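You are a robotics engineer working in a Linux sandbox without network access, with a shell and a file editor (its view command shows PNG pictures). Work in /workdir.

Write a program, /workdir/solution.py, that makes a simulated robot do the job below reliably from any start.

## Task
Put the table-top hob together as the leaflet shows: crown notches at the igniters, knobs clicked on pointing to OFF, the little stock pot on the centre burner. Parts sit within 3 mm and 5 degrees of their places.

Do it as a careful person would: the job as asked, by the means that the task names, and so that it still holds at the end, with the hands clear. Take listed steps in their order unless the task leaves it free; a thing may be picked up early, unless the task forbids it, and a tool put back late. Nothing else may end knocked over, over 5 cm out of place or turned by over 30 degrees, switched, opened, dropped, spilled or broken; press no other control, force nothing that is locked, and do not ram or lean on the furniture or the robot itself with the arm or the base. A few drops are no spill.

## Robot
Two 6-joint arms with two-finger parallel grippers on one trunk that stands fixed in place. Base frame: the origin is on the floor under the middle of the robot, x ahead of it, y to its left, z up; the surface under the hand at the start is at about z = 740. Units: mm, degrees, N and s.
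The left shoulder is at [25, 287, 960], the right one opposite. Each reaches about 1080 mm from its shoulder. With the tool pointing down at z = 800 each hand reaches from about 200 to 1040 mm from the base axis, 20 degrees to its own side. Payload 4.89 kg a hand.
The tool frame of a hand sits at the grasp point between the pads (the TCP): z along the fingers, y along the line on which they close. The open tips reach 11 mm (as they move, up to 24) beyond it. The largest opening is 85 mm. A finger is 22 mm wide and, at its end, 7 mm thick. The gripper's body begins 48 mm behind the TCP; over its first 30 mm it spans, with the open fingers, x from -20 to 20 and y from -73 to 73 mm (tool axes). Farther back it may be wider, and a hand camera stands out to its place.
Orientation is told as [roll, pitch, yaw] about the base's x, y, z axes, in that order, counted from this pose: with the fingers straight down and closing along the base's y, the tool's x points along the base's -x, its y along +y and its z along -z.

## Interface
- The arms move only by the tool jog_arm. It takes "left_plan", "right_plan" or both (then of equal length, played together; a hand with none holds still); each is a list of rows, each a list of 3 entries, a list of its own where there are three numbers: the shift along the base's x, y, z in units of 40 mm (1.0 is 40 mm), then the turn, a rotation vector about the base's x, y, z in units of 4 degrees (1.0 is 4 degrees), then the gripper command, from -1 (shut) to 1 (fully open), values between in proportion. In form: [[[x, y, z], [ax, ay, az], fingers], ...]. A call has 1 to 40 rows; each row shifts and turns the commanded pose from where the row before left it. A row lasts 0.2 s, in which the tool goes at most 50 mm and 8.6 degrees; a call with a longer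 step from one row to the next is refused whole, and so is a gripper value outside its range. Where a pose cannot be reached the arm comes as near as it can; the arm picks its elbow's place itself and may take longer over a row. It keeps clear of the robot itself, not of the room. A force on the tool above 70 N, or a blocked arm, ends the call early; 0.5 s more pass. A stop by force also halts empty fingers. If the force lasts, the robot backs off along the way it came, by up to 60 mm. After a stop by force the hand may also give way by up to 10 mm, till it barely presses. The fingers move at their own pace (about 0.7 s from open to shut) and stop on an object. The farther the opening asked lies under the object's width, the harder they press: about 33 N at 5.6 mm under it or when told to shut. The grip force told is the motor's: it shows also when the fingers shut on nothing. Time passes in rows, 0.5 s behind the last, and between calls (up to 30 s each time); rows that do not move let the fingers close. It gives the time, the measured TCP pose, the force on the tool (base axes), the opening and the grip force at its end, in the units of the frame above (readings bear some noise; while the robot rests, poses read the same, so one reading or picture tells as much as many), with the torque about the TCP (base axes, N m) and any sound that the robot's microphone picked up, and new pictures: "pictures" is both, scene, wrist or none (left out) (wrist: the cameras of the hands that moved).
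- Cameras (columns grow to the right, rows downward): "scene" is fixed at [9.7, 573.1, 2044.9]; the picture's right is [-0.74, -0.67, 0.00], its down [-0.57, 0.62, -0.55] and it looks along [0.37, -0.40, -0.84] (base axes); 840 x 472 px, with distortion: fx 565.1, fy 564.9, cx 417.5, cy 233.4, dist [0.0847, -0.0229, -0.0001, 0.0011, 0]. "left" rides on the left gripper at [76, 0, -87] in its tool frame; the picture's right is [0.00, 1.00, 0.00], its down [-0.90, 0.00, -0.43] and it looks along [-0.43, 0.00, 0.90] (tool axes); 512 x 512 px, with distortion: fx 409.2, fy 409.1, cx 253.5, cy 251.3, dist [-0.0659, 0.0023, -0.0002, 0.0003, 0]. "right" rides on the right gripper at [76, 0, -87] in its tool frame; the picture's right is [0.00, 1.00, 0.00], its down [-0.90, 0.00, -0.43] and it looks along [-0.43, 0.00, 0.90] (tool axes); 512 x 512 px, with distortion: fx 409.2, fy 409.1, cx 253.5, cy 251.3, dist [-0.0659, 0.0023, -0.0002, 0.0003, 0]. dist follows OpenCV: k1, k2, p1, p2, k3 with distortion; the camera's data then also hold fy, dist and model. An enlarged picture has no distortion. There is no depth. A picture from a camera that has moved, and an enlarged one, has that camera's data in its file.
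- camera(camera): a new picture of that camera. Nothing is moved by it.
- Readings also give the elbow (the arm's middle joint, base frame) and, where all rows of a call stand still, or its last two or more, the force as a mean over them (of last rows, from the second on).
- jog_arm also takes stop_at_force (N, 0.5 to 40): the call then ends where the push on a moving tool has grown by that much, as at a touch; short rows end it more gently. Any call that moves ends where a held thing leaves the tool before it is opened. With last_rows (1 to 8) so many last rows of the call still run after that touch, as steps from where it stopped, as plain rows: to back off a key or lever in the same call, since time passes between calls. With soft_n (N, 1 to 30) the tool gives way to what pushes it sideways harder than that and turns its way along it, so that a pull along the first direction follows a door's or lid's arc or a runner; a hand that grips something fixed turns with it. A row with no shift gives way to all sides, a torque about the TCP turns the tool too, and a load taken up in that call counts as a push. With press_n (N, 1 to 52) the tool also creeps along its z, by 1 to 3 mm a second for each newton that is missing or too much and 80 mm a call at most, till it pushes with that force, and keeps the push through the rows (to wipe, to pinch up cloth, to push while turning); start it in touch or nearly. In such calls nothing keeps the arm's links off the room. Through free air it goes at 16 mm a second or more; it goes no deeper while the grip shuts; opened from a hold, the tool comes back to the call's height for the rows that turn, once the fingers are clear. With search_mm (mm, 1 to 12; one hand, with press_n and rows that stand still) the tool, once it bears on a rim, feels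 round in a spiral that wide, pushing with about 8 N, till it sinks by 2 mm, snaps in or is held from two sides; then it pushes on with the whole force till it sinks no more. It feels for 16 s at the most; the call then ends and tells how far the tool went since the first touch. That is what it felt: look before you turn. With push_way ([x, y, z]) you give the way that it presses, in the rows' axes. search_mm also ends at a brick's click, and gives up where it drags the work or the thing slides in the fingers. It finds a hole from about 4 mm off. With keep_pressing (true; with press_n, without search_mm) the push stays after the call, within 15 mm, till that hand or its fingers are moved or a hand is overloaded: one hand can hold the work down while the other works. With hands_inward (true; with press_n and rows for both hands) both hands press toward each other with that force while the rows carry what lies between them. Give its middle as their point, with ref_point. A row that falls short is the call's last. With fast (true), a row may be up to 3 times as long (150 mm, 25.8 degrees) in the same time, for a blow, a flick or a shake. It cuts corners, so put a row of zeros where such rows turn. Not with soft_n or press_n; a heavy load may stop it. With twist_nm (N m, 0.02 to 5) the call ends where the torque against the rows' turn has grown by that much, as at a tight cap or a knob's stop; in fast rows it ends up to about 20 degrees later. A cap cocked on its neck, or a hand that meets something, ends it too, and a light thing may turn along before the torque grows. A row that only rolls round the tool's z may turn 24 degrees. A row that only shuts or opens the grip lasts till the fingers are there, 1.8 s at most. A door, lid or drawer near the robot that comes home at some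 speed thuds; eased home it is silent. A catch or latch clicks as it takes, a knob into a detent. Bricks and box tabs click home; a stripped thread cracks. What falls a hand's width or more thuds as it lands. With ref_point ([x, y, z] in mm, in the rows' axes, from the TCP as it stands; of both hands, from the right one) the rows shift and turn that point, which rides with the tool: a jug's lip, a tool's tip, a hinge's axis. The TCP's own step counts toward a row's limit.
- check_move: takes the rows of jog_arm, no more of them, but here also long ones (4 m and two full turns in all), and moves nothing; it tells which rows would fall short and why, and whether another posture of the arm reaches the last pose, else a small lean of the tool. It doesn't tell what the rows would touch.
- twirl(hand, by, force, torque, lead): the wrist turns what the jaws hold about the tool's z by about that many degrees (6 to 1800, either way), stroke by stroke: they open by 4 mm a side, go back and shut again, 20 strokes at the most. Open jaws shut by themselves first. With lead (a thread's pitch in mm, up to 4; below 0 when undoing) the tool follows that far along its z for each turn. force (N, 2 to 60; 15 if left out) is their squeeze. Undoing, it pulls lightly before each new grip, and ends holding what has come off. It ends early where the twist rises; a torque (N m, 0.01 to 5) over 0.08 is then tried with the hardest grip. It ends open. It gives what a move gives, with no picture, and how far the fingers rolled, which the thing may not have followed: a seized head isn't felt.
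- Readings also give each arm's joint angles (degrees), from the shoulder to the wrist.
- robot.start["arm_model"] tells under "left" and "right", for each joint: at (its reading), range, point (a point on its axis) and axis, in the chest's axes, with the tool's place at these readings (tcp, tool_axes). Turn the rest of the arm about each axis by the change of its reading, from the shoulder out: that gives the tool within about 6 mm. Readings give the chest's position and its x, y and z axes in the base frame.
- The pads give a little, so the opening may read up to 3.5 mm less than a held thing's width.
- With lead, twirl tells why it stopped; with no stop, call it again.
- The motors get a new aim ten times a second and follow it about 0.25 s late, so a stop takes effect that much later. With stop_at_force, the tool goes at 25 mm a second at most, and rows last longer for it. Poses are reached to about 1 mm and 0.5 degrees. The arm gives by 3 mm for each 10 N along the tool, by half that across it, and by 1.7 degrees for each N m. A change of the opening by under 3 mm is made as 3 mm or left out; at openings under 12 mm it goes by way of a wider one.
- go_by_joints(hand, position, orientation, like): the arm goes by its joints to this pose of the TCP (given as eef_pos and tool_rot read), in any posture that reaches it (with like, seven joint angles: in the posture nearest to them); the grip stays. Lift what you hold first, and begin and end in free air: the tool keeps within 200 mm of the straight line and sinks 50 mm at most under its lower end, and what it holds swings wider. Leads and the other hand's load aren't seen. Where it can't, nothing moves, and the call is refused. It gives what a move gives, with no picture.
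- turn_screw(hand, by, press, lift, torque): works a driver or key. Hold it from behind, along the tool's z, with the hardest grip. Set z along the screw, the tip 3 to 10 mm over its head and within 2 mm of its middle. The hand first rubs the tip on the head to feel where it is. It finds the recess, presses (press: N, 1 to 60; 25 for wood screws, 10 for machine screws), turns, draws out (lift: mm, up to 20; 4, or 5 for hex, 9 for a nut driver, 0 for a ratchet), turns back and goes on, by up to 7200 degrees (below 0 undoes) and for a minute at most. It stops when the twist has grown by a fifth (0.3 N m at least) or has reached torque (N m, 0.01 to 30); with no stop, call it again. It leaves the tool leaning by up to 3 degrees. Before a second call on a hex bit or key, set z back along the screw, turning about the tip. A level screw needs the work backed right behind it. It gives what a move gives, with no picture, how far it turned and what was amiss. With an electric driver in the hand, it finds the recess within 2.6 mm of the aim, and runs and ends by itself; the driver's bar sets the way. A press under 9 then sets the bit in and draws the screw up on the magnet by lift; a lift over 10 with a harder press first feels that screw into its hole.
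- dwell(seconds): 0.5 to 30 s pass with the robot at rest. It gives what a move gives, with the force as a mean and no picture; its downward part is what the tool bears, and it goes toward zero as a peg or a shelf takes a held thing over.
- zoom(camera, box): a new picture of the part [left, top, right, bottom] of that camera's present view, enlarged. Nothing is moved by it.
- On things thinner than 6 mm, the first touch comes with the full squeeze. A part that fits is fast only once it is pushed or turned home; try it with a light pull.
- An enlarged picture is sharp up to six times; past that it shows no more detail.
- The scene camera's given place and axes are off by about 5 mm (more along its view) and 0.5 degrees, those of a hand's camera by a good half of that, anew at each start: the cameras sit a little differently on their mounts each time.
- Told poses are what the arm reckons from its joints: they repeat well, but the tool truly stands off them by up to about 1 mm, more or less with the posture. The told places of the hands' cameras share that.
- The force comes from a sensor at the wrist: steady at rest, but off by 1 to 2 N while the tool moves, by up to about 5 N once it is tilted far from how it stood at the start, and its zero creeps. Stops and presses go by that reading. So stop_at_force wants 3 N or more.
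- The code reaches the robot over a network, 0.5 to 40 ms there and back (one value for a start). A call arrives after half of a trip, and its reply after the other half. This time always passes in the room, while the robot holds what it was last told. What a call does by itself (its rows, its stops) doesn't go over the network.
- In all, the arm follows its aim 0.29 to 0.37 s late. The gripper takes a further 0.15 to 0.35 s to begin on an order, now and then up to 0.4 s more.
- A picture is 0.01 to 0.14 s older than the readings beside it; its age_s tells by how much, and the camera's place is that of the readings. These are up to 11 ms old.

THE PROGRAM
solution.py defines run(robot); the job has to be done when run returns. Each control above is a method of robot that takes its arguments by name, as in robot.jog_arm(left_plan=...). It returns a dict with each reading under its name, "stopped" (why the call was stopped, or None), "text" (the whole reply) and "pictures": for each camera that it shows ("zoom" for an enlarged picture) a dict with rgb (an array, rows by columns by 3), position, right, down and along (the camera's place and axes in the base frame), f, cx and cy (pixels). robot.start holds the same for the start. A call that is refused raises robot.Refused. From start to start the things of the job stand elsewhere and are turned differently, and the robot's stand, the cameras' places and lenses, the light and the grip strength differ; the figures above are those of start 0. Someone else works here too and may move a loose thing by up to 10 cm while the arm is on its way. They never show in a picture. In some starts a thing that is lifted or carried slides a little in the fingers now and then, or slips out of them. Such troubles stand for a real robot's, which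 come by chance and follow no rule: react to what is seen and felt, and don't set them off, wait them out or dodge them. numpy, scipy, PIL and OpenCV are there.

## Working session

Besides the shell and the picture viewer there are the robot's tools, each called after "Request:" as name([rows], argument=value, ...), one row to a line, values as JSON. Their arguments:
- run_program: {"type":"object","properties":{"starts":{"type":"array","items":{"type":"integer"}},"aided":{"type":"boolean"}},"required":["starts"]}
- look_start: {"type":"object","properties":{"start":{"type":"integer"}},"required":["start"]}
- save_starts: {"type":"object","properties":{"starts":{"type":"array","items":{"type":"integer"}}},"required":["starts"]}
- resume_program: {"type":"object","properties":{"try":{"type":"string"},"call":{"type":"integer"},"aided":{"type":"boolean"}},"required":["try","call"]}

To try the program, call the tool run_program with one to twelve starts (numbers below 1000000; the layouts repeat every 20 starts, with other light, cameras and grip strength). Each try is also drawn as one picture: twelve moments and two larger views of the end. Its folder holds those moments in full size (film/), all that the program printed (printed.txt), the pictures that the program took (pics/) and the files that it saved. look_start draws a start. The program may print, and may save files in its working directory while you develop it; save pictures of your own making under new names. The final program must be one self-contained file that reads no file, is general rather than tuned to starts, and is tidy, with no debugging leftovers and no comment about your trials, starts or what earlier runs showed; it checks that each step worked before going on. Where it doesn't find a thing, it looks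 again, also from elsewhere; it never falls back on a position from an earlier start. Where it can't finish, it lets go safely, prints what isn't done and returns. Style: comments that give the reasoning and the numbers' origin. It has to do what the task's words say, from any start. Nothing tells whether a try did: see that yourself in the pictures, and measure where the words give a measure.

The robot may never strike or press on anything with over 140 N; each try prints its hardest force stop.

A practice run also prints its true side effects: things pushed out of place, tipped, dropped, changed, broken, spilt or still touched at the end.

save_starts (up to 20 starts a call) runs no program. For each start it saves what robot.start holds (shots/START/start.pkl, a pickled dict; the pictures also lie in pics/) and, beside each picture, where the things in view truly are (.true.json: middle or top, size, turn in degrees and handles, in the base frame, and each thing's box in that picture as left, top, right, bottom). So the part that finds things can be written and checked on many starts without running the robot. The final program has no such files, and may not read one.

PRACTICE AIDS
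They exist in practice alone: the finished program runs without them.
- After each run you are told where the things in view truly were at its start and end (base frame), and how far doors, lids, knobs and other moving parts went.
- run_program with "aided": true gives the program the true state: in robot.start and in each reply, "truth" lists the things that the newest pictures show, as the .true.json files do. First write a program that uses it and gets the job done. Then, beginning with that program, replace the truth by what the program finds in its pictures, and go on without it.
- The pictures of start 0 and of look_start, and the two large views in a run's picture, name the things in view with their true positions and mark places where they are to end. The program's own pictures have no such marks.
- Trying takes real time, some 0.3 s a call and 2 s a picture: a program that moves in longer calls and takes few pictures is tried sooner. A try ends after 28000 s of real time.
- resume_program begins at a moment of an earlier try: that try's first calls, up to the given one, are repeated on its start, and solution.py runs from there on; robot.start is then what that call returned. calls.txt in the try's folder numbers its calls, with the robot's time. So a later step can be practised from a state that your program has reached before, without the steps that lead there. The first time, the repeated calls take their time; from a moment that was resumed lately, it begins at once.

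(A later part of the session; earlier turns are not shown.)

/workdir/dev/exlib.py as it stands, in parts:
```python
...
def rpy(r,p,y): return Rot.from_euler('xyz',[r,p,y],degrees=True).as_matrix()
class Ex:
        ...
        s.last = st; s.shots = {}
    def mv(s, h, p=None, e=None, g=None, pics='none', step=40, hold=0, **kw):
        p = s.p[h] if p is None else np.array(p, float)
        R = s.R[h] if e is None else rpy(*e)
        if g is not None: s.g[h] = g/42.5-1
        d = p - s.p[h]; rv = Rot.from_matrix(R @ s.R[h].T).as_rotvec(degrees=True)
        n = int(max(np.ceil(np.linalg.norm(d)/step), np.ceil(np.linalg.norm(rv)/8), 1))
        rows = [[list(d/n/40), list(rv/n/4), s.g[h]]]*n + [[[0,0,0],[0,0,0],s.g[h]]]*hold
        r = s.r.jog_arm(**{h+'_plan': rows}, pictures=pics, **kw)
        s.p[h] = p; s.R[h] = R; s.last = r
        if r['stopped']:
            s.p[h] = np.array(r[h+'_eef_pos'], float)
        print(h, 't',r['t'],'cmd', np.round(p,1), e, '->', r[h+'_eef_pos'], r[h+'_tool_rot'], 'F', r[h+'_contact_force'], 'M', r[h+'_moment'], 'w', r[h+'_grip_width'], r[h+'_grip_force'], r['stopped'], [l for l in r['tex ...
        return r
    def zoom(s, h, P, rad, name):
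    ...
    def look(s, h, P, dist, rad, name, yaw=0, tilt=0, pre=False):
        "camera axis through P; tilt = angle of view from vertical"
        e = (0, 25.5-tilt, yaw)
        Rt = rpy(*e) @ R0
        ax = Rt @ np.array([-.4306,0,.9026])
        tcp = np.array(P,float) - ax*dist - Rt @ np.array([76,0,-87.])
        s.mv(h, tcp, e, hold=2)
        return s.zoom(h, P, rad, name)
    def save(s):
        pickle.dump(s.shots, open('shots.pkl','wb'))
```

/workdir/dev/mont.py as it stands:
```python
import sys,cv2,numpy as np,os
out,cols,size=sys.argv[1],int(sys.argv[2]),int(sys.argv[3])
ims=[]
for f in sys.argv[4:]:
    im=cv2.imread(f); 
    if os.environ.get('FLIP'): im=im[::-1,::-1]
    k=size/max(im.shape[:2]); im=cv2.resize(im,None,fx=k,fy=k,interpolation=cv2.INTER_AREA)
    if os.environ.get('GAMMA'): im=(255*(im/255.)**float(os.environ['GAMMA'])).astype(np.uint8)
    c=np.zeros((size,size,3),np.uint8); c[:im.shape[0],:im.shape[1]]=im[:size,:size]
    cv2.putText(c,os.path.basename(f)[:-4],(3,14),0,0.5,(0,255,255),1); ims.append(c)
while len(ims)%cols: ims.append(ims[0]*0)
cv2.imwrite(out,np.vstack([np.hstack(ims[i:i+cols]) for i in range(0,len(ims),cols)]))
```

View /workdir/pics/m.png

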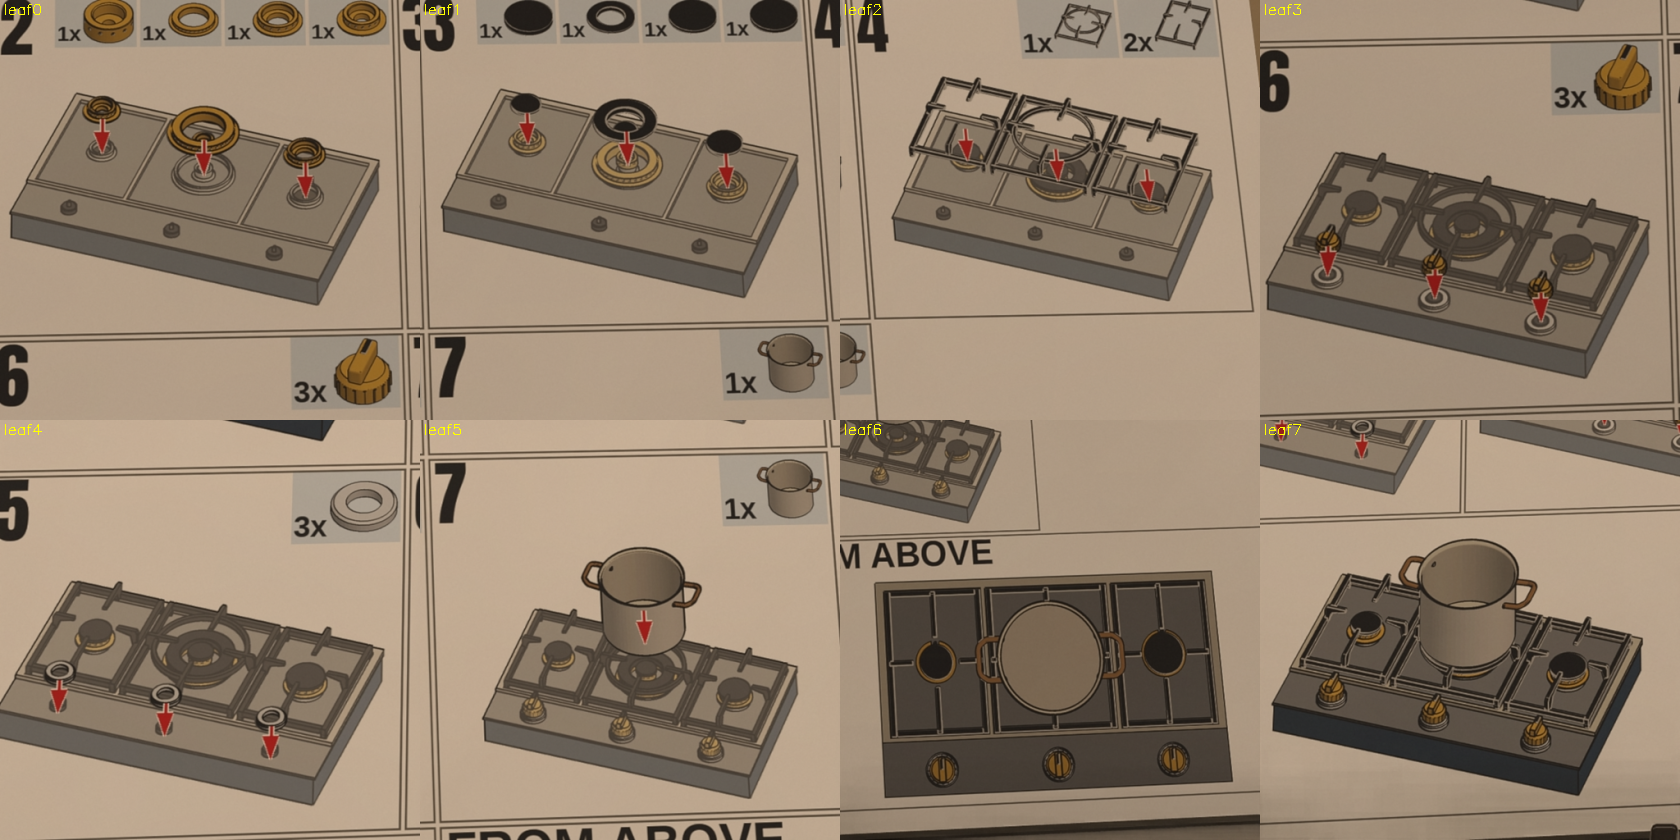

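View /workdir/pics/m2.png

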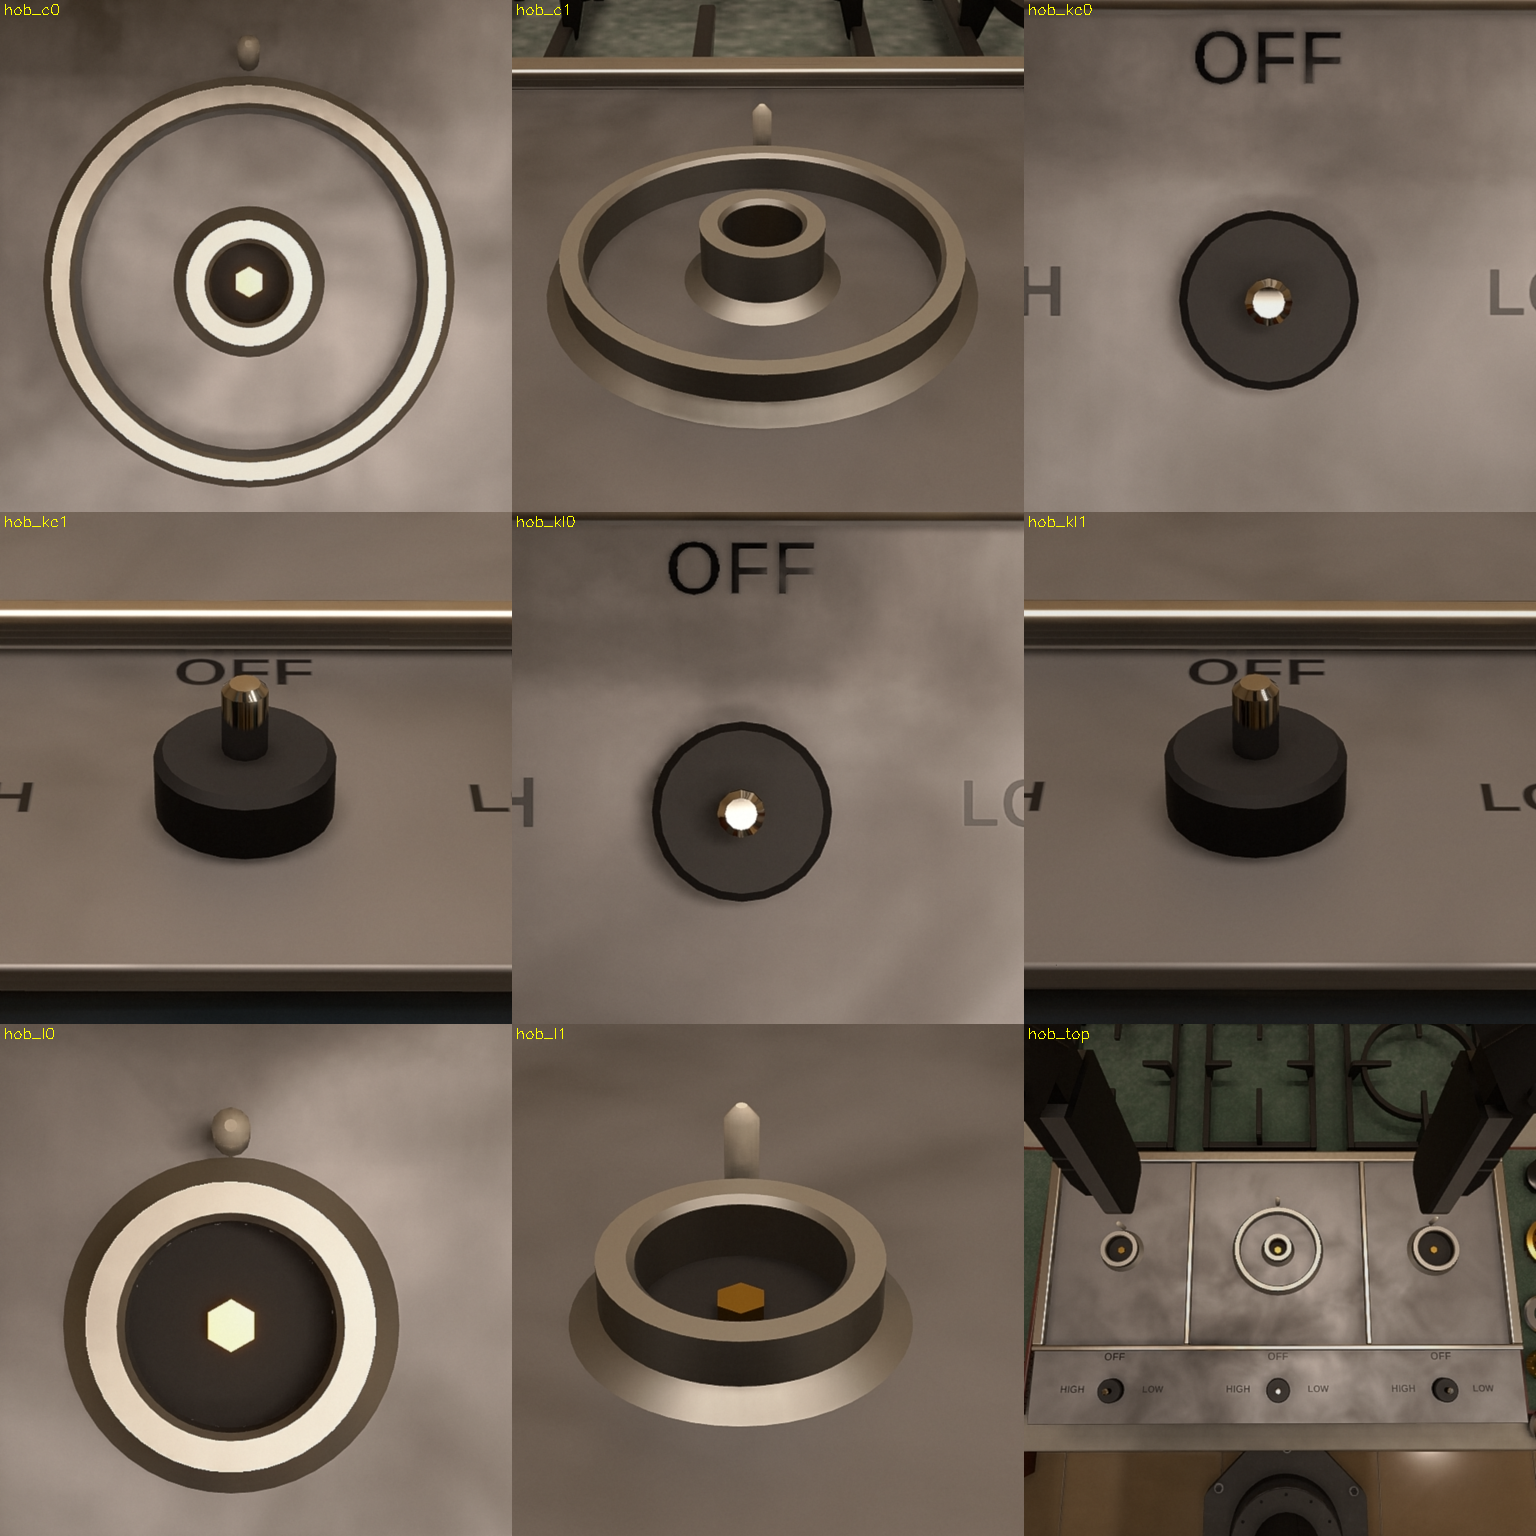

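```bash
cd /workdir; R=runs/003_start0; FLIP=1 GAMMA=0.75 python3 dev/mont.py pics/m.png 4 420 $R/{big,ring,inner,icov,small,med,mcov,bez,knob}?.png
```

```text
(no output)
```

View /workdir/pics/m.png

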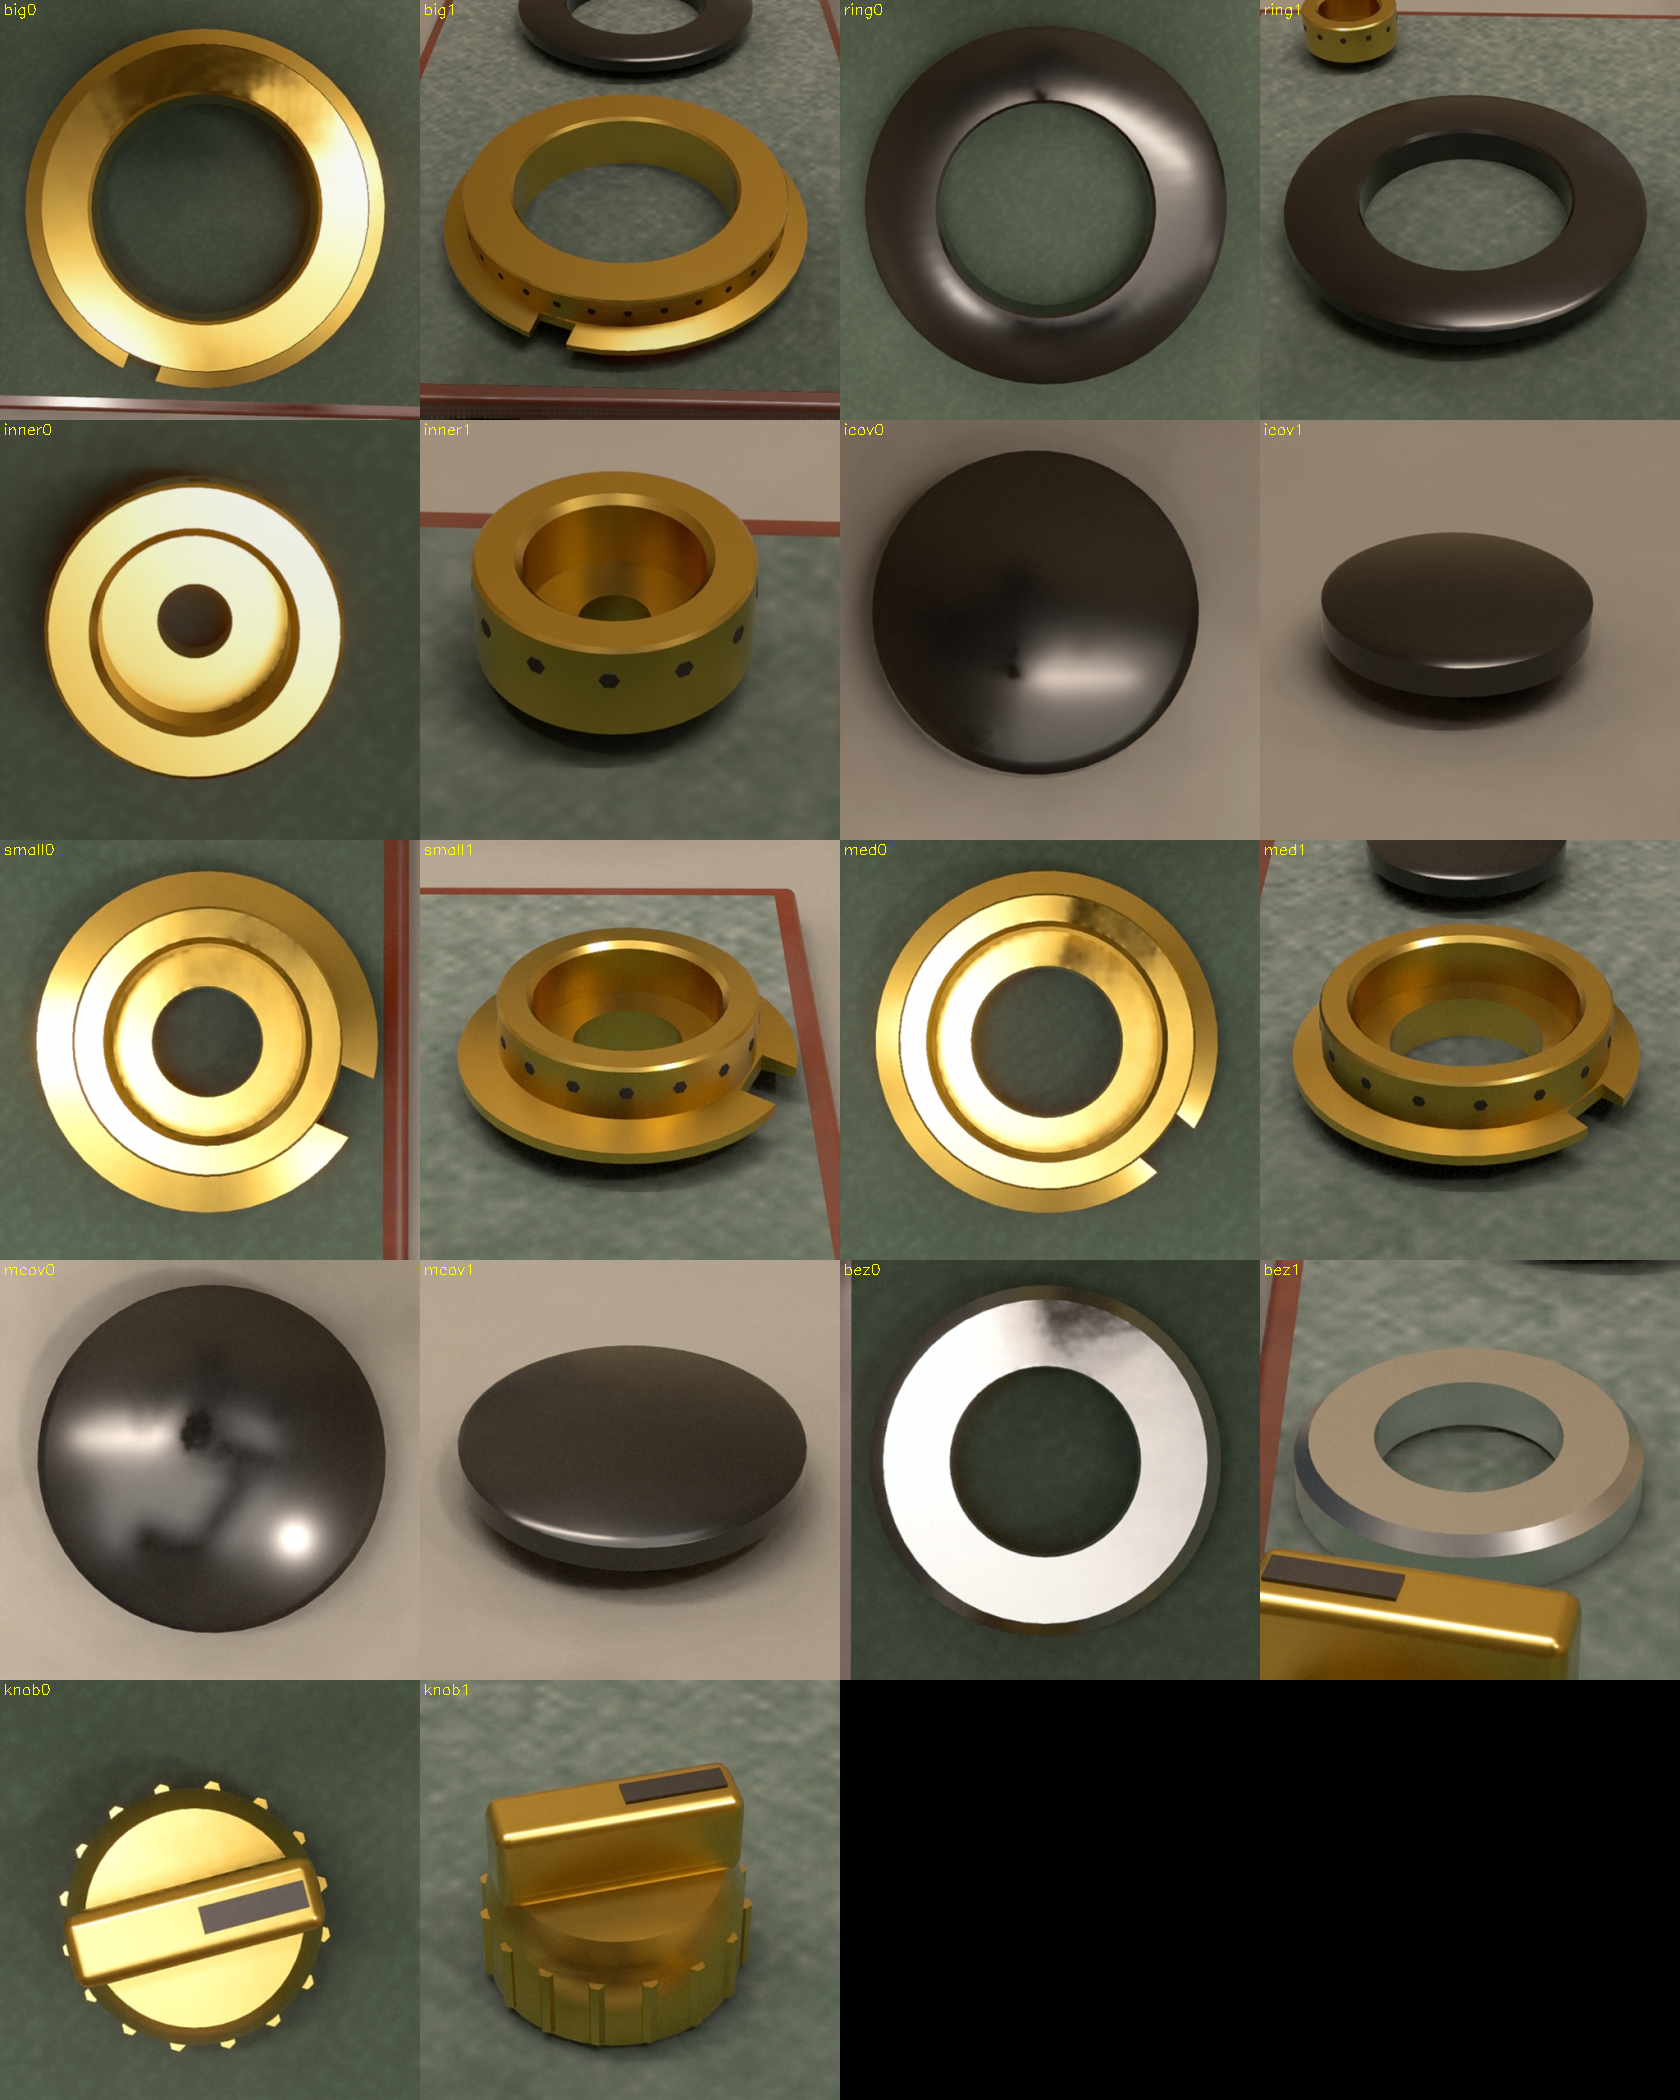

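```bash
cd /workdir; cat > dev/e2.py <<'EOF'
def run(robot):
    x = Ex(robot)
    x.mv('right', [500,-450,1100])
    r = robot.check_move(left_plan=[[[5,0,-5],[0,0,0],1],[[8,0,0],[0,0,0],1],[[-8,0,0],[0,0,45],1]])
    print({k:v for k,v in r.items() if k!='pictures'})
    r = robot.check_move(left_plan=[[[5,0,-5],[0,0,0],1]])
    print({k:v for k,v in r.items() if k!='pictures'})
    x.look('left', [825,217,780], 330, 115, 'g0', tilt=0)
    x.look('left', [825,217,770], 350, 115, 'g1', tilt=55)
    x.mv('left', [700,300,1000], (0,0,-60))
    x.look('left', [825,217,770], 330, 115, 'g2', tilt=60, yaw=-90)
    x.look('left', [680,255,805], 250, 40, 'h0', tilt=55, yaw=-90)
    x.look('left', [500,255,805], 250, 40, 'h1', tilt=55, yaw=-90)
    x.look('left', [690,255,805], 250, 40, 'h2', tilt=45, yaw=0)
    x.mv('left', [500,450,1050], (0,0,0))
    x.look('right', [825,-155,780], 330, 115, 'c0', tilt=5)
    x.look('right', [825,-155,770], 350, 115, 'c1', tilt=55)
    x.mv('right', [700,-400,1050], (0,0,0))
    x.look('right', [880,-408,860], 330, 125, 'p0', tilt=10)
    x.look('right', [880,-408,805], 380, 125, 'p1', tilt=58)
    x.mv('right', [500,-350,1000], (0,0,60))
    x.look('right', [595,-145,805], 230, 40, 'r0', tilt=55, yaw=90)
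    x.look('right', [595,-145,805], 230, 40, 'r1', tilt=0, yaw=0)
    x.save()
EOF
cat dev/exlib.py dev/e2.py > solution.py
```

```text
(no output)
```

Request:
run_program(starts=[0])

```text
start 0: the program ran to its end; ended at 43 s after 31 calls; force stops 0; side effects: none; picture: runs/004_start0/film.png
truly, at the start (base frame, mm): table-top hob middle [555.0, 20.0, 781.0], turned -90.0 degrees; small burner crown middle [668.0, -424.0, 758.0], turned 157.0 degrees; small burner cover middle [695.0, -313.0, 755.0], turned -90.0 degrees; medium burner crown middle [610.0, -313.0, 758.0], turned 140.0 degrees; medium burner cover middle [507.0, -533.0, 746.0], turned -50.0 degrees; big burner crown middle [479.0, 398.0, 758.0], turned 68.0 degrees; ring burner cover middle [615.0, 394.0, 755.0], turned -92.0 degrees; inner burner crown middle [710.0, 436.0, 758.0], turned -92.0 degrees; inner burner cover middle [865.0, 373.0, 746.0], turned -109.0 degrees; side grate middle [825.0, 217.0, 771.0], turned -90.0 degrees; ringed centre grate middle [825.0, -155.0, 771.0], turned -90.0 degrees; side grate middle [825.0, 42.0, 771.0], turned -90.0 degrees; knob bezel middle [523.0, -291.0, 753.0], turned -90.0 degrees; knob bezel middle [630.0, -535.0, 744.0], turned 173.0 degrees; knob bezel middle [398.0, -289.0, 750.0], turned -7.0 degrees; little stock pot middle [880.0, -408.0, 803.0], turned -93.0 degrees
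truly, at the end (base frame, mm): table-top hob middle [555.0, 20.0, 781.0], turned -90.0 degrees; small burner crown middle [668.0, -424.0, 758.0], turned 157.0 degrees; small burner cover middle [695.0, -313.0, 755.0], turned -90.0 degrees; medium burner crown middle [610.0, -313.0, 758.0], turned 140.0 degrees; medium burner cover middle [507.0, -533.0, 746.0], turned -50.0 degrees; big burner crown middle [479.0, 398.0, 758.0], turned 68.0 degrees; ring burner cover middle [615.0, 394.0, 755.0], turned -92.0 degrees; inner burner crown middle [710.0, 436.0, 758.0], turned -92.0 degrees; inner burner cover middle [865.0, 373.0, 746.0], turned -109.0 degrees; side grate middle [825.0, 217.0, 771.0], turned -90.0 degrees; ringed centre grate middle [825.0, -155.0, 771.0], turned -90.0 degrees; side grate middle [825.0, 42.0, 771.0], turned -90.0 degrees; knob bezel middle [523.0, -291.0, 753.0], turned -90.0 degrees; knob bezel middle [630.0, -535.0, 744.0], turned 173.0 degrees; knob bezel middle [398.0, -289.0, 750.0], turned -7.0 degrees; little stock pot middle [880.0, -408.0, 803.0], turned -93.0 degrees
 3.9 cmd [856.1 217.  998.8] (0, 25.5, 0) -> [806.2, 208.5, 1004.3] [-0.1, 21.4, -0.1] F [0.1, 0.3, -0.4] M [-0.05, 0.06, 0.0] w 85.2 0.1 None []
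left t 6.7 cmd [647.3 217.  932.4] (0, -29.5, 0) -> [597.9, 208.5, 937.8] [-0.2, -33.5, -0.1] F [-0.4, -0.2, 1.5] M [0.03, 0.07, 0.05] w 85.2 0.1 None []
left t 9.3 cmd [ 700.  300. 1000.] (0, 0, -60) -> [650.8, 290.8, 1005.0] [-0.3, -4.3, -60.1] F [0.2, -0.3, -0.1] M [0.05, 0.02, -0.01] w 85.2 0.1 None []
left t 11.6 cmd [825.  390.9 906.3] (0, -34.5, -90) -> [776.1, 382.2, 911.2] [-0.2, -38.8, -90.0] F [0.9, -1.4, -0.2] M [0.15, 0.03, -0.08] w 85.2 0.0 None []
left t 13.5 cmd [680.  350.8 910.1] (0, -29.5, -90) -> [630.4, 342.4, 915.3] [-0.3, -34.0, -89.8] F [0.9, -1.2, -0.3] M [0.12, 0.06, -0.07] w 85.2 0.0 None []
left t 15.6 cmd [500.  350.8 910.1] (0, -29.5, -90) -> [451.3, 341.7, 915.4] [-0.1, -33.7, -90.1] F [0.9, -0.9, -0.2] M [0.09, 0.06, -0.07] w 85.2 0.0 None []
left t 19.1 cmd [613.9 255.  925.1] (0, -19.5, 0) -> [564.8, 246.1, 931.2] [0.0, -24.1, -0.1] F [-0.5, -0.2, 0.7] M [0.02, -0.02, 0.03] w 85.2 0.1 None []
left t 21.2 cmd [ 500.  450. 1050.] (0, 0, 0) -> [450.8, 441.2, 1055.4] [-0.3, -4.3, 0.1] F [0.2, -0.1, 0.0] M [0.03, 0.02, 0.01] w 85.2 0.0 None []
right t 24.5 cmd [ 836.9 -155.  1000.7] (0, 20.5, 0) -> [809.1, -179.2, 1008.7] [-0.2, 18.6, 0.0] F [1.0, -0.9, -0.7] M [0.16, 0.18, -0.07] w 85.2 0.0 None []
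right t 27.3 cmd [ 647.3 -155.   932.4] (0, -29.5, 0) -> [619.3, -178.7, 940.3] [-0.1, -31.3, 0.0] F [-0.6, 1.2, 1.0] M [-0.16, -0.03, -0.03] w 85.2 0.0 None []
right t 29.4 cmd [ 700. -400. 1050.] (0, 0, 0) -> [671.3, -424.5, 1057.8] [0.0, -1.8, 0.1] F [0.2, 0.0, -1.2] M [-0.01, 0.01, 0.0] w 85.2 0.1 None []
right t 31.4 cmd [ 872.7 -408.  1080.9] (0, 15.5, 0) -> [835.4, -431.7, 1086.6] [0.1, 12.9, 0.1] F [0.2, -0.9, -0.5] M [0.14, 0.06, -0.04] w 85.2 0.1 None []
right t 34.1 cmd [ 668.6 -408.   973.8] (0, -32.5, 0) -> [630.6, -431.9, 980.0] [0.0, -35.3, 0.1] F [-0.5, 1.0, 1.3] M [-0.15, 0.02, -0.04] w 85.2 0.0 None []
right t 36.6 cmd [ 500. -350. 1000.] (0, 0, 60) -> [462.3, -374.4, 1006.3] [-0.3, -2.9, 59.9] F [0.3, -0.3, -0.5] M [0.07, 0.02, -0.01] w 85.2 0.0 None []
right t 38.9 cmd [ 595.  -224.4  898.6] (0, -29.5, 90) -> [557.5, -249.0, 904.9] [-0.1, -32.2, 90.2] F [-0.4, -1.5, -0.2] M [0.19, -0.08, -0.02] w 85.2 0.1 None []
right t 42.6 cmd [ 626.1 -145.   923.8] (0, 25.5, 0) -> [588.4, -169.4, 929.6] [-0.1, 23.0, -0.2] F [0.3, -1.5, -1.3] M [0.23, 0.12, -0.13] w 85.2 0.1 None []
```

```bash
cd /workdir; R=$(ls -d runs/* | tail -1); sed -n 2,3p $R/printed.txt | cut -c1-900;  FLIP=1 GAMMA=0.6 python3 dev/mont.py pics/m.png 4 460 $R/{g,c,p,h,r}?.png
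```

```text
{'stopped': None, 'text': 'left hand would fall short: row 2, 3 (row 2: joint 3 at its end (1 is at the shoulder); short by 120.0 mm and 0.0 degrees; another posture of the arm reaches the last pose)', 'left hand would fall short': 'row 2, 3 (row 2: joint 3 at its end (1 is at the shoulder); short by 120.0 mm and 0.0 degrees; another posture of the arm reaches the last pose)'}
{'stopped': None, 'text': 'every row is in reach', 'every row is in reach': ''}
```

View /workdir/pics/m.png

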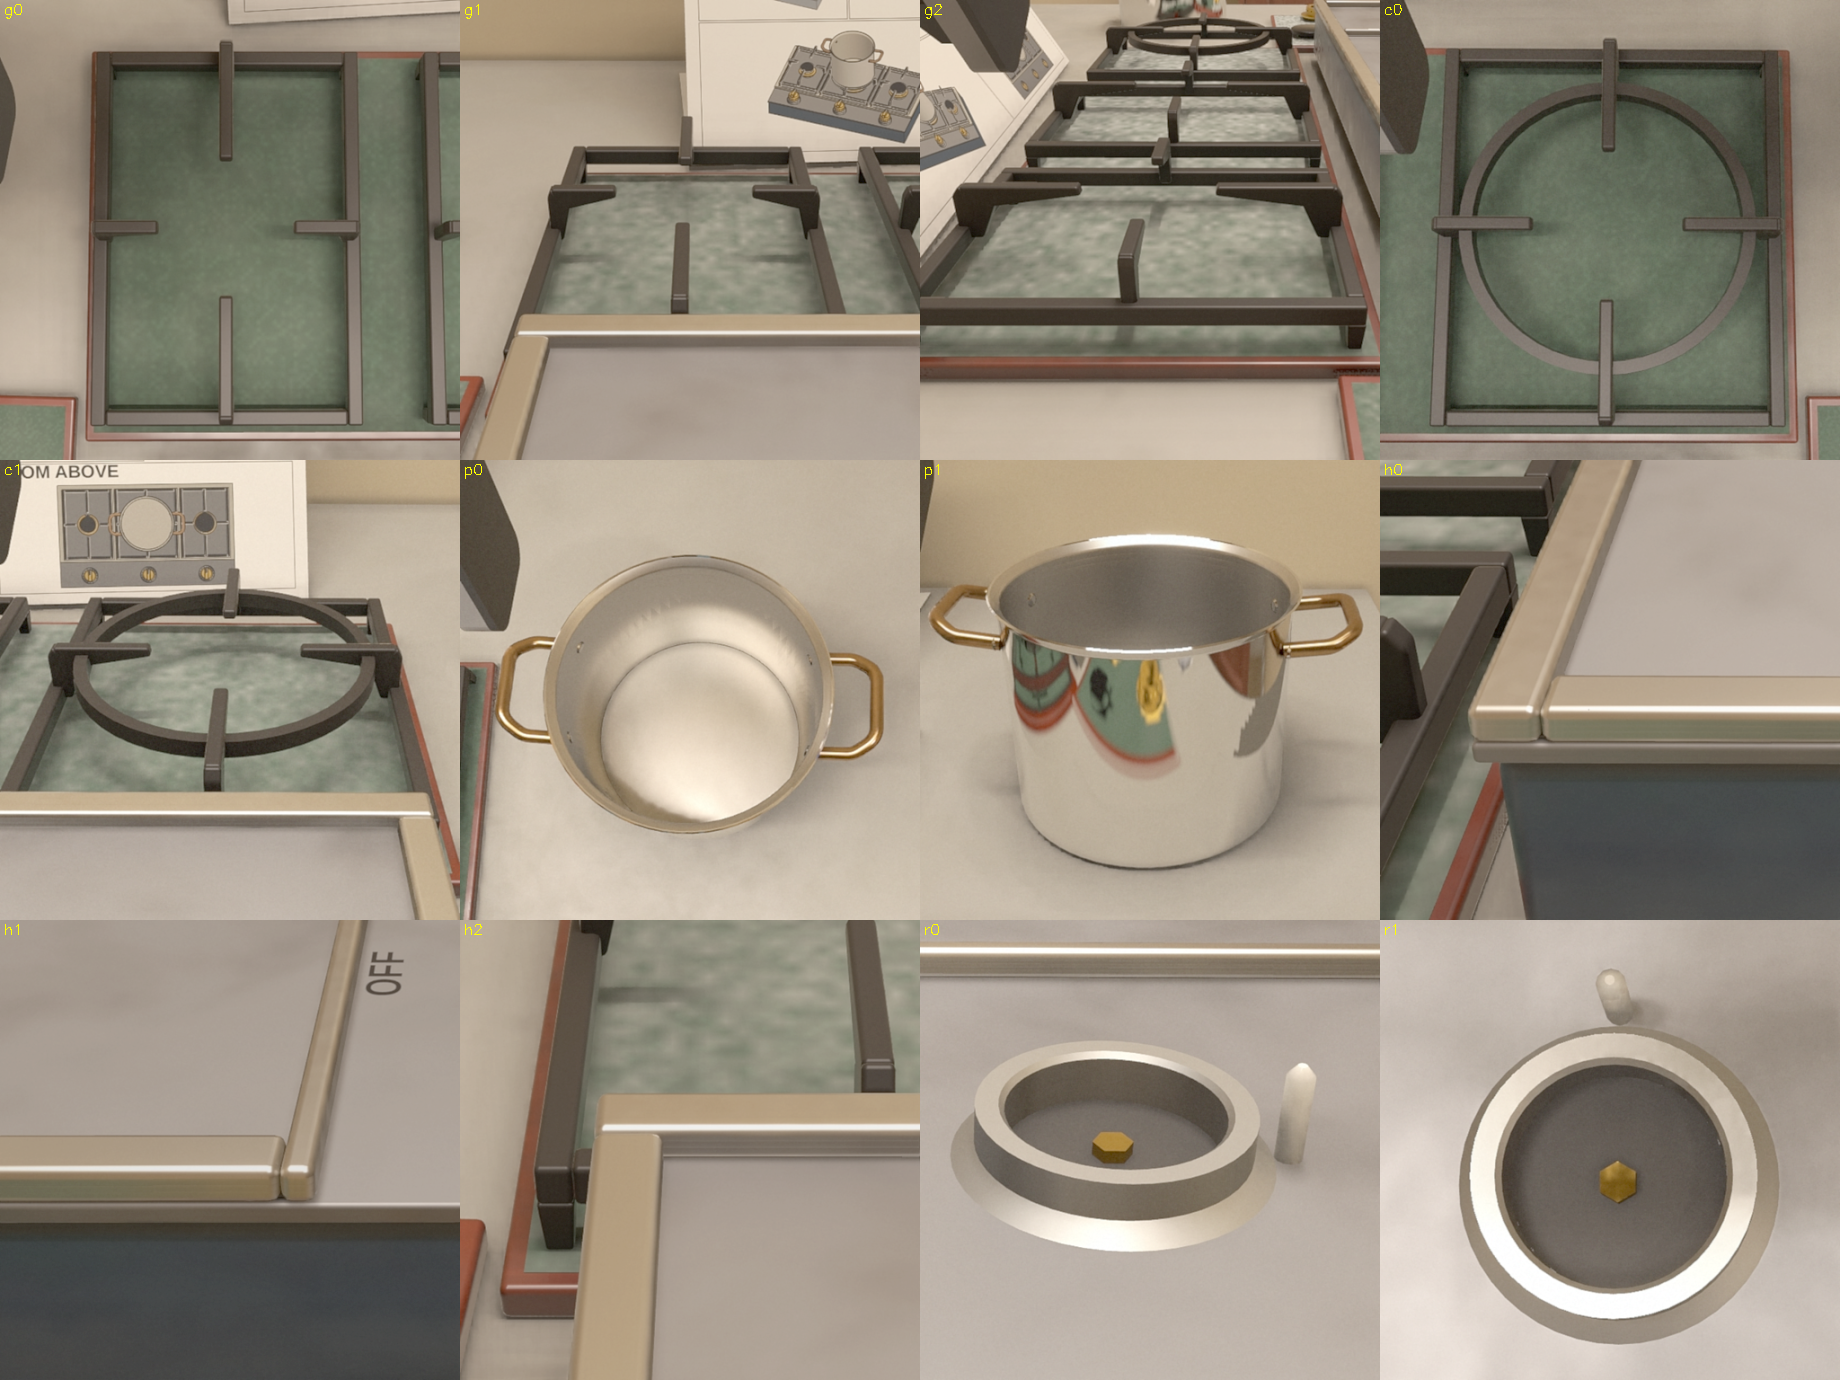

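```bash
cd /workdir; python3 - <<'EOF'
s=open('dev/exlib.py').read()
s=s.replace("""        d = p - s.p[h]; rv = Rot.from_matrix(R @ s.R[h].T).as_rotvec(degrees=True)
""","""        d = p - s.p[h]; rv = Rot.from_matrix(R @ s.R[h].T).as_rotvec(degrees=True)
        if meas:
            d = p - s.last[h+'_eef_pos']; rv = Rot.from_matrix(R @ rpy(*s.last[h+'_tool_rot']).T).as_rotvec(degrees=True)
""").replace("hold=0, **kw","hold=0, meas=True, **kw")
s=s.replace("    def save(s):","""    def grip(s, h, w): return s.mv(h, g=w, meas=False, hold=2)
    def save(s):""")
open('dev/exlib.py','w').write(s)
EOF
cat > dev/e3.py <<'EOF'
def tip(w): return 11+np.sqrt(57.5**2-(w/2-5.6)**2)-44
def run(robot):
    x = Ex(robot)
    x.mv('right', [500,-450,1100])
    # hob views for calibration
    for h in ('left','right'):
        for i,(yaw,tilt) in enumerate(((0,5),(0,45),(80,25),(150,25),(60,40),(-60,40),(-130,25),(-60,10))):
            sg = 1 if h=='left' else -1
            if i==5: x.mv(h,[560,20,1000],(0,0,0))
            x.look(h, [560,20,805], 330, 130, f'cal_{h}{i}', yaw=yaw*sg*0.9, tilt=tilt)
            r = robot.camera(camera=h); x.shots[f'wide_{h}{i}'] = dict(r['pictures'][h], hand=h)
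        x.mv(h,[500,450*sg,1050],(0,0,0))
    # fine moves
    x.mv('left',[600,600,820],(0,0,0))
    for k in range(3): x.mv('left',[600,600,820],(0,0,0))
    for k in range(2): x.mv('left',meas=False)
    for k in range(4): x.mv('left',[600+0.3*(k+1),600,820],meas=False)
    for w in (85,60,40,20,0):
        x.mv('left',[600,600,745+tip(w)+3],g=w,hold=4)
        x.mv('left',[600,600,735+tip(w)],step=1.5,stop_at_force=3)
        x.mv('left',[600,600,780])
    x.mv('left',[600,0,1050],(0,0,0),g=85)
    x.mv('right',[600,-400,1050],(0,0,60))
    x.look('right',[580,0,1120],480,150,'gripA',yaw=90,tilt=90)
    x.mv('left',[600,0,1050],(0,0,90),g=85)
    x.zoom('right',[600,0,1120],150,'gripB')
    x.zoom('right',[600,0,1080],85,'gripC')
    x.mv('left',g=40,hold=3)
    x.zoom('right',[600,0,1080],85,'gripD')
    x.mv('left',g=7,hold=3)
    x.zoom('right',[600,0,1080],85,'gripE')
    x.mv('left',[600,0,1050],(0,0,0),g=40,hold=3)
    x.zoom('right',[600,0,1080],85,'gripF')
    x.save()
EOF
cat dev/exlib.py dev/e3.py > solution.py
```

```text
(no output)
```

Request:
run_program(starts=[0])

```text
start 0: the program ran to its end; ended at 111 s after 91 calls; force stops 0; side effects: none; picture: runs/005_start0/film.png
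truly, at the start (base frame, mm): table-top hob middle [555.0, 20.0, 781.0], turned -90.0 degrees; small burner crown middle [668.0, -424.0, 758.0], turned 157.0 degrees; small burner cover middle [695.0, -313.0, 755.0], turned -90.0 degrees; medium burner crown middle [610.0, -313.0, 758.0], turned 140.0 degrees; medium burner cover middle [507.0, -533.0, 746.0], turned -50.0 degrees; big burner crown middle [479.0, 398.0, 758.0], turned 68.0 degrees; ring burner cover middle [615.0, 394.0, 755.0], turned -92.0 degrees; inner burner crown middle [710.0, 436.0, 758.0], turned -92.0 degrees; inner burner cover middle [865.0, 373.0, 746.0], turned -109.0 degrees; side grate middle [825.0, 217.0, 771.0], turned -90.0 degrees; ringed centre grate middle [825.0, -155.0, 771.0], turned -90.0 degrees; side grate middle [825.0, 42.0, 771.0], turned -90.0 degrees; knob bezel middle [523.0, -291.0, 753.0], turned -90.0 degrees; knob bezel middle [630.0, -535.0, 744.0], turned 173.0 degrees; knob bezel middle [398.0, -289.0, 750.0], turned -7.0 degrees; little stock pot middle [880.0, -408.0, 803.0], turned -93.0 degrees
truly, at the end (base frame, mm): table-top hob middle [555.0, 20.0, 781.0], turned -90.0 degrees; small burner crown middle [668.0, -424.0, 758.0], turned 157.0 degrees; small burner cover middle [695.0, -313.0, 755.0], turned -90.0 degrees; medium burner crown middle [610.0, -313.0, 758.0], turned 140.0 degrees; medium burner cover middle [507.0, -533.0, 746.0], turned -50.0 degrees; big burner crown middle [479.0, 398.0, 758.0], turned 68.0 degrees; ring burner cover middle [615.0, 394.0, 755.0], turned -92.0 degrees; inner burner crown middle [710.0, 436.0, 758.0], turned -92.0 degrees; inner burner cover middle [865.0, 373.0, 746.0], turned -109.0 degrees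; side grate middle [825.0, 217.0, 771.0], turned -90.0 degrees; ringed centre grate middle [825.0, -155.0, 771.0], turned -90.0 degrees; side grate middle [825.0, 42.0, 771.0], turned -90.0 degrees; knob bezel middle [523.0, -291.0, 753.0], turned -90.0 degrees; knob bezel middle [630.0, -535.0, 744.0], turned 173.0 degrees; knob bezel middle [398.0, -289.0, 750.0], turned -7.0 degrees; little stock pot middle [880.0, -408.0, 803.0], turned -93.0 degrees
 772.3] None -> [600.1, 599.8, 773.3] [0.2, -0.1, 0.0] F [-0.1, -0.3, 0.3] M [0.04, 0.0, 0.01] w 20.4 0.0 None []
left t 86.0 cmd [600.  600.  759.3] None -> [599.5, 600.2, 764.0] [0.2, -0.1, 0.0] F [0.6, -0.1, 0.7] M [0.02, 0.07, 0.0] w 20.4 0.1 stopped in row 9 (left hand): the force on the tool changed by as much as was asked; the commanded pose now lies on the row's line, as far along as the tool got ["stopped in row 9 (left hand): the force on the tool changed by as much as was asked; the commanded pose now lies on the row's line, as far along as the tool got"]
left t 86.8 cmd [600. 600. 780.] None -> [600.9, 600.2, 779.9] [-0.2, 0.3, 0.0] F [0.2, 0.1, -0.2] M [-0.01, 0.03, 0.0] w 20.4 0.1 None []
left t 88.5 cmd [600.  600.  772.2] None -> [599.3, 600.1, 772.8] [0.2, -0.1, 0.0] F [0.1, 0.0, 0.2] M [0.01, 0.03, 0.01] w 0.0 24.0 None []
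left t 90.8 cmd [600.  600.  759.2] None -> [600.3, 599.8, 763.9] [0.2, -0.1, 0.0] F [0.2, 0.2, 0.7] M [-0.04, 0.02, 0.02] w 0.0 23.8 stopped in row 9 (left hand): the force on the tool changed by as much as was asked; the commanded pose now lies on the row's line, as far along as the tool got ["stopped in row 9 (left hand): the force on the tool changed by as much as was asked; the commanded pose now lies on the row's line, as far along as the tool got"]
left t 91.6 cmd [600. 600. 780.] None -> [599.6, 600.7, 779.6] [-0.5, -0.1, 0.0] F [-0.2, 0.0, -0.2] M [0.01, -0.02, 0.01] w 0.0 23.8 None []
left t 95.7 cmd [ 600.    0. 1050.] (0, 0, 0) -> [599.8, 0.0, 1049.9] [0.1, -0.1, 0.0] F [0.2, 0.0, -0.2] M [0.0, 0.04, -0.01] w 85.2 0.1 None []
right t 98.0 cmd [ 600. -400. 1050.] (0, 0, 60) -> [600.2, -400.3, 1049.7] [0.0, 0.1, 60.1] F [-0.6, -0.2, -0.3] M [0.02, -0.1, -0.01] w 85.2 0.2 None []
right t 100.8 cmd [ 580.  -368.8 1151.1] (0, -64.5, 90) -> [579.7, -368.8, 1151.5] [0.7, -64.6, 89.4] F [-0.1, -1.9, 1.6] M [-0.09, -0.02, 0.0] w 85.2 0.0 None []
left t 103.9 cmd [ 600.    0. 1050.] (0, 0, 90) -> [599.7, 0.0, 1050.1] [-0.4, 0.0, 89.8] F [0.1, 0.1, -0.2] M [-0.01, 0.02, 0.0] w 85.2 0.1 None []
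left t 105.5 cmd [ 600.    0. 1050.] None -> [600.3, -0.5, 1050.0] [0.3, -0.1, 89.7] F [-0.1, 0.0, -0.1] M [0.0, 0.0, 0.0] w 39.6 0.0 None []
left t 107.0 cmd [ 600.    0. 1050.] None -> [600.2, 0.6, 1050.1] [-0.1, 0.2, 90.2] F [-0.1, -0.1, 0.2] M [0.02, -0.01, 0.01] w 7.6 0.1 None []
left t 110.7 cmd [ 600.    0. 1050.] (0, 0, 0) -> [600.4, 0.6, 1050.1] [-0.2, -0.4, 0.3] F [0.2, -0.2, 0.2] M [0.02, 0.04, 0.0] w 40.4 0.1 None []
```

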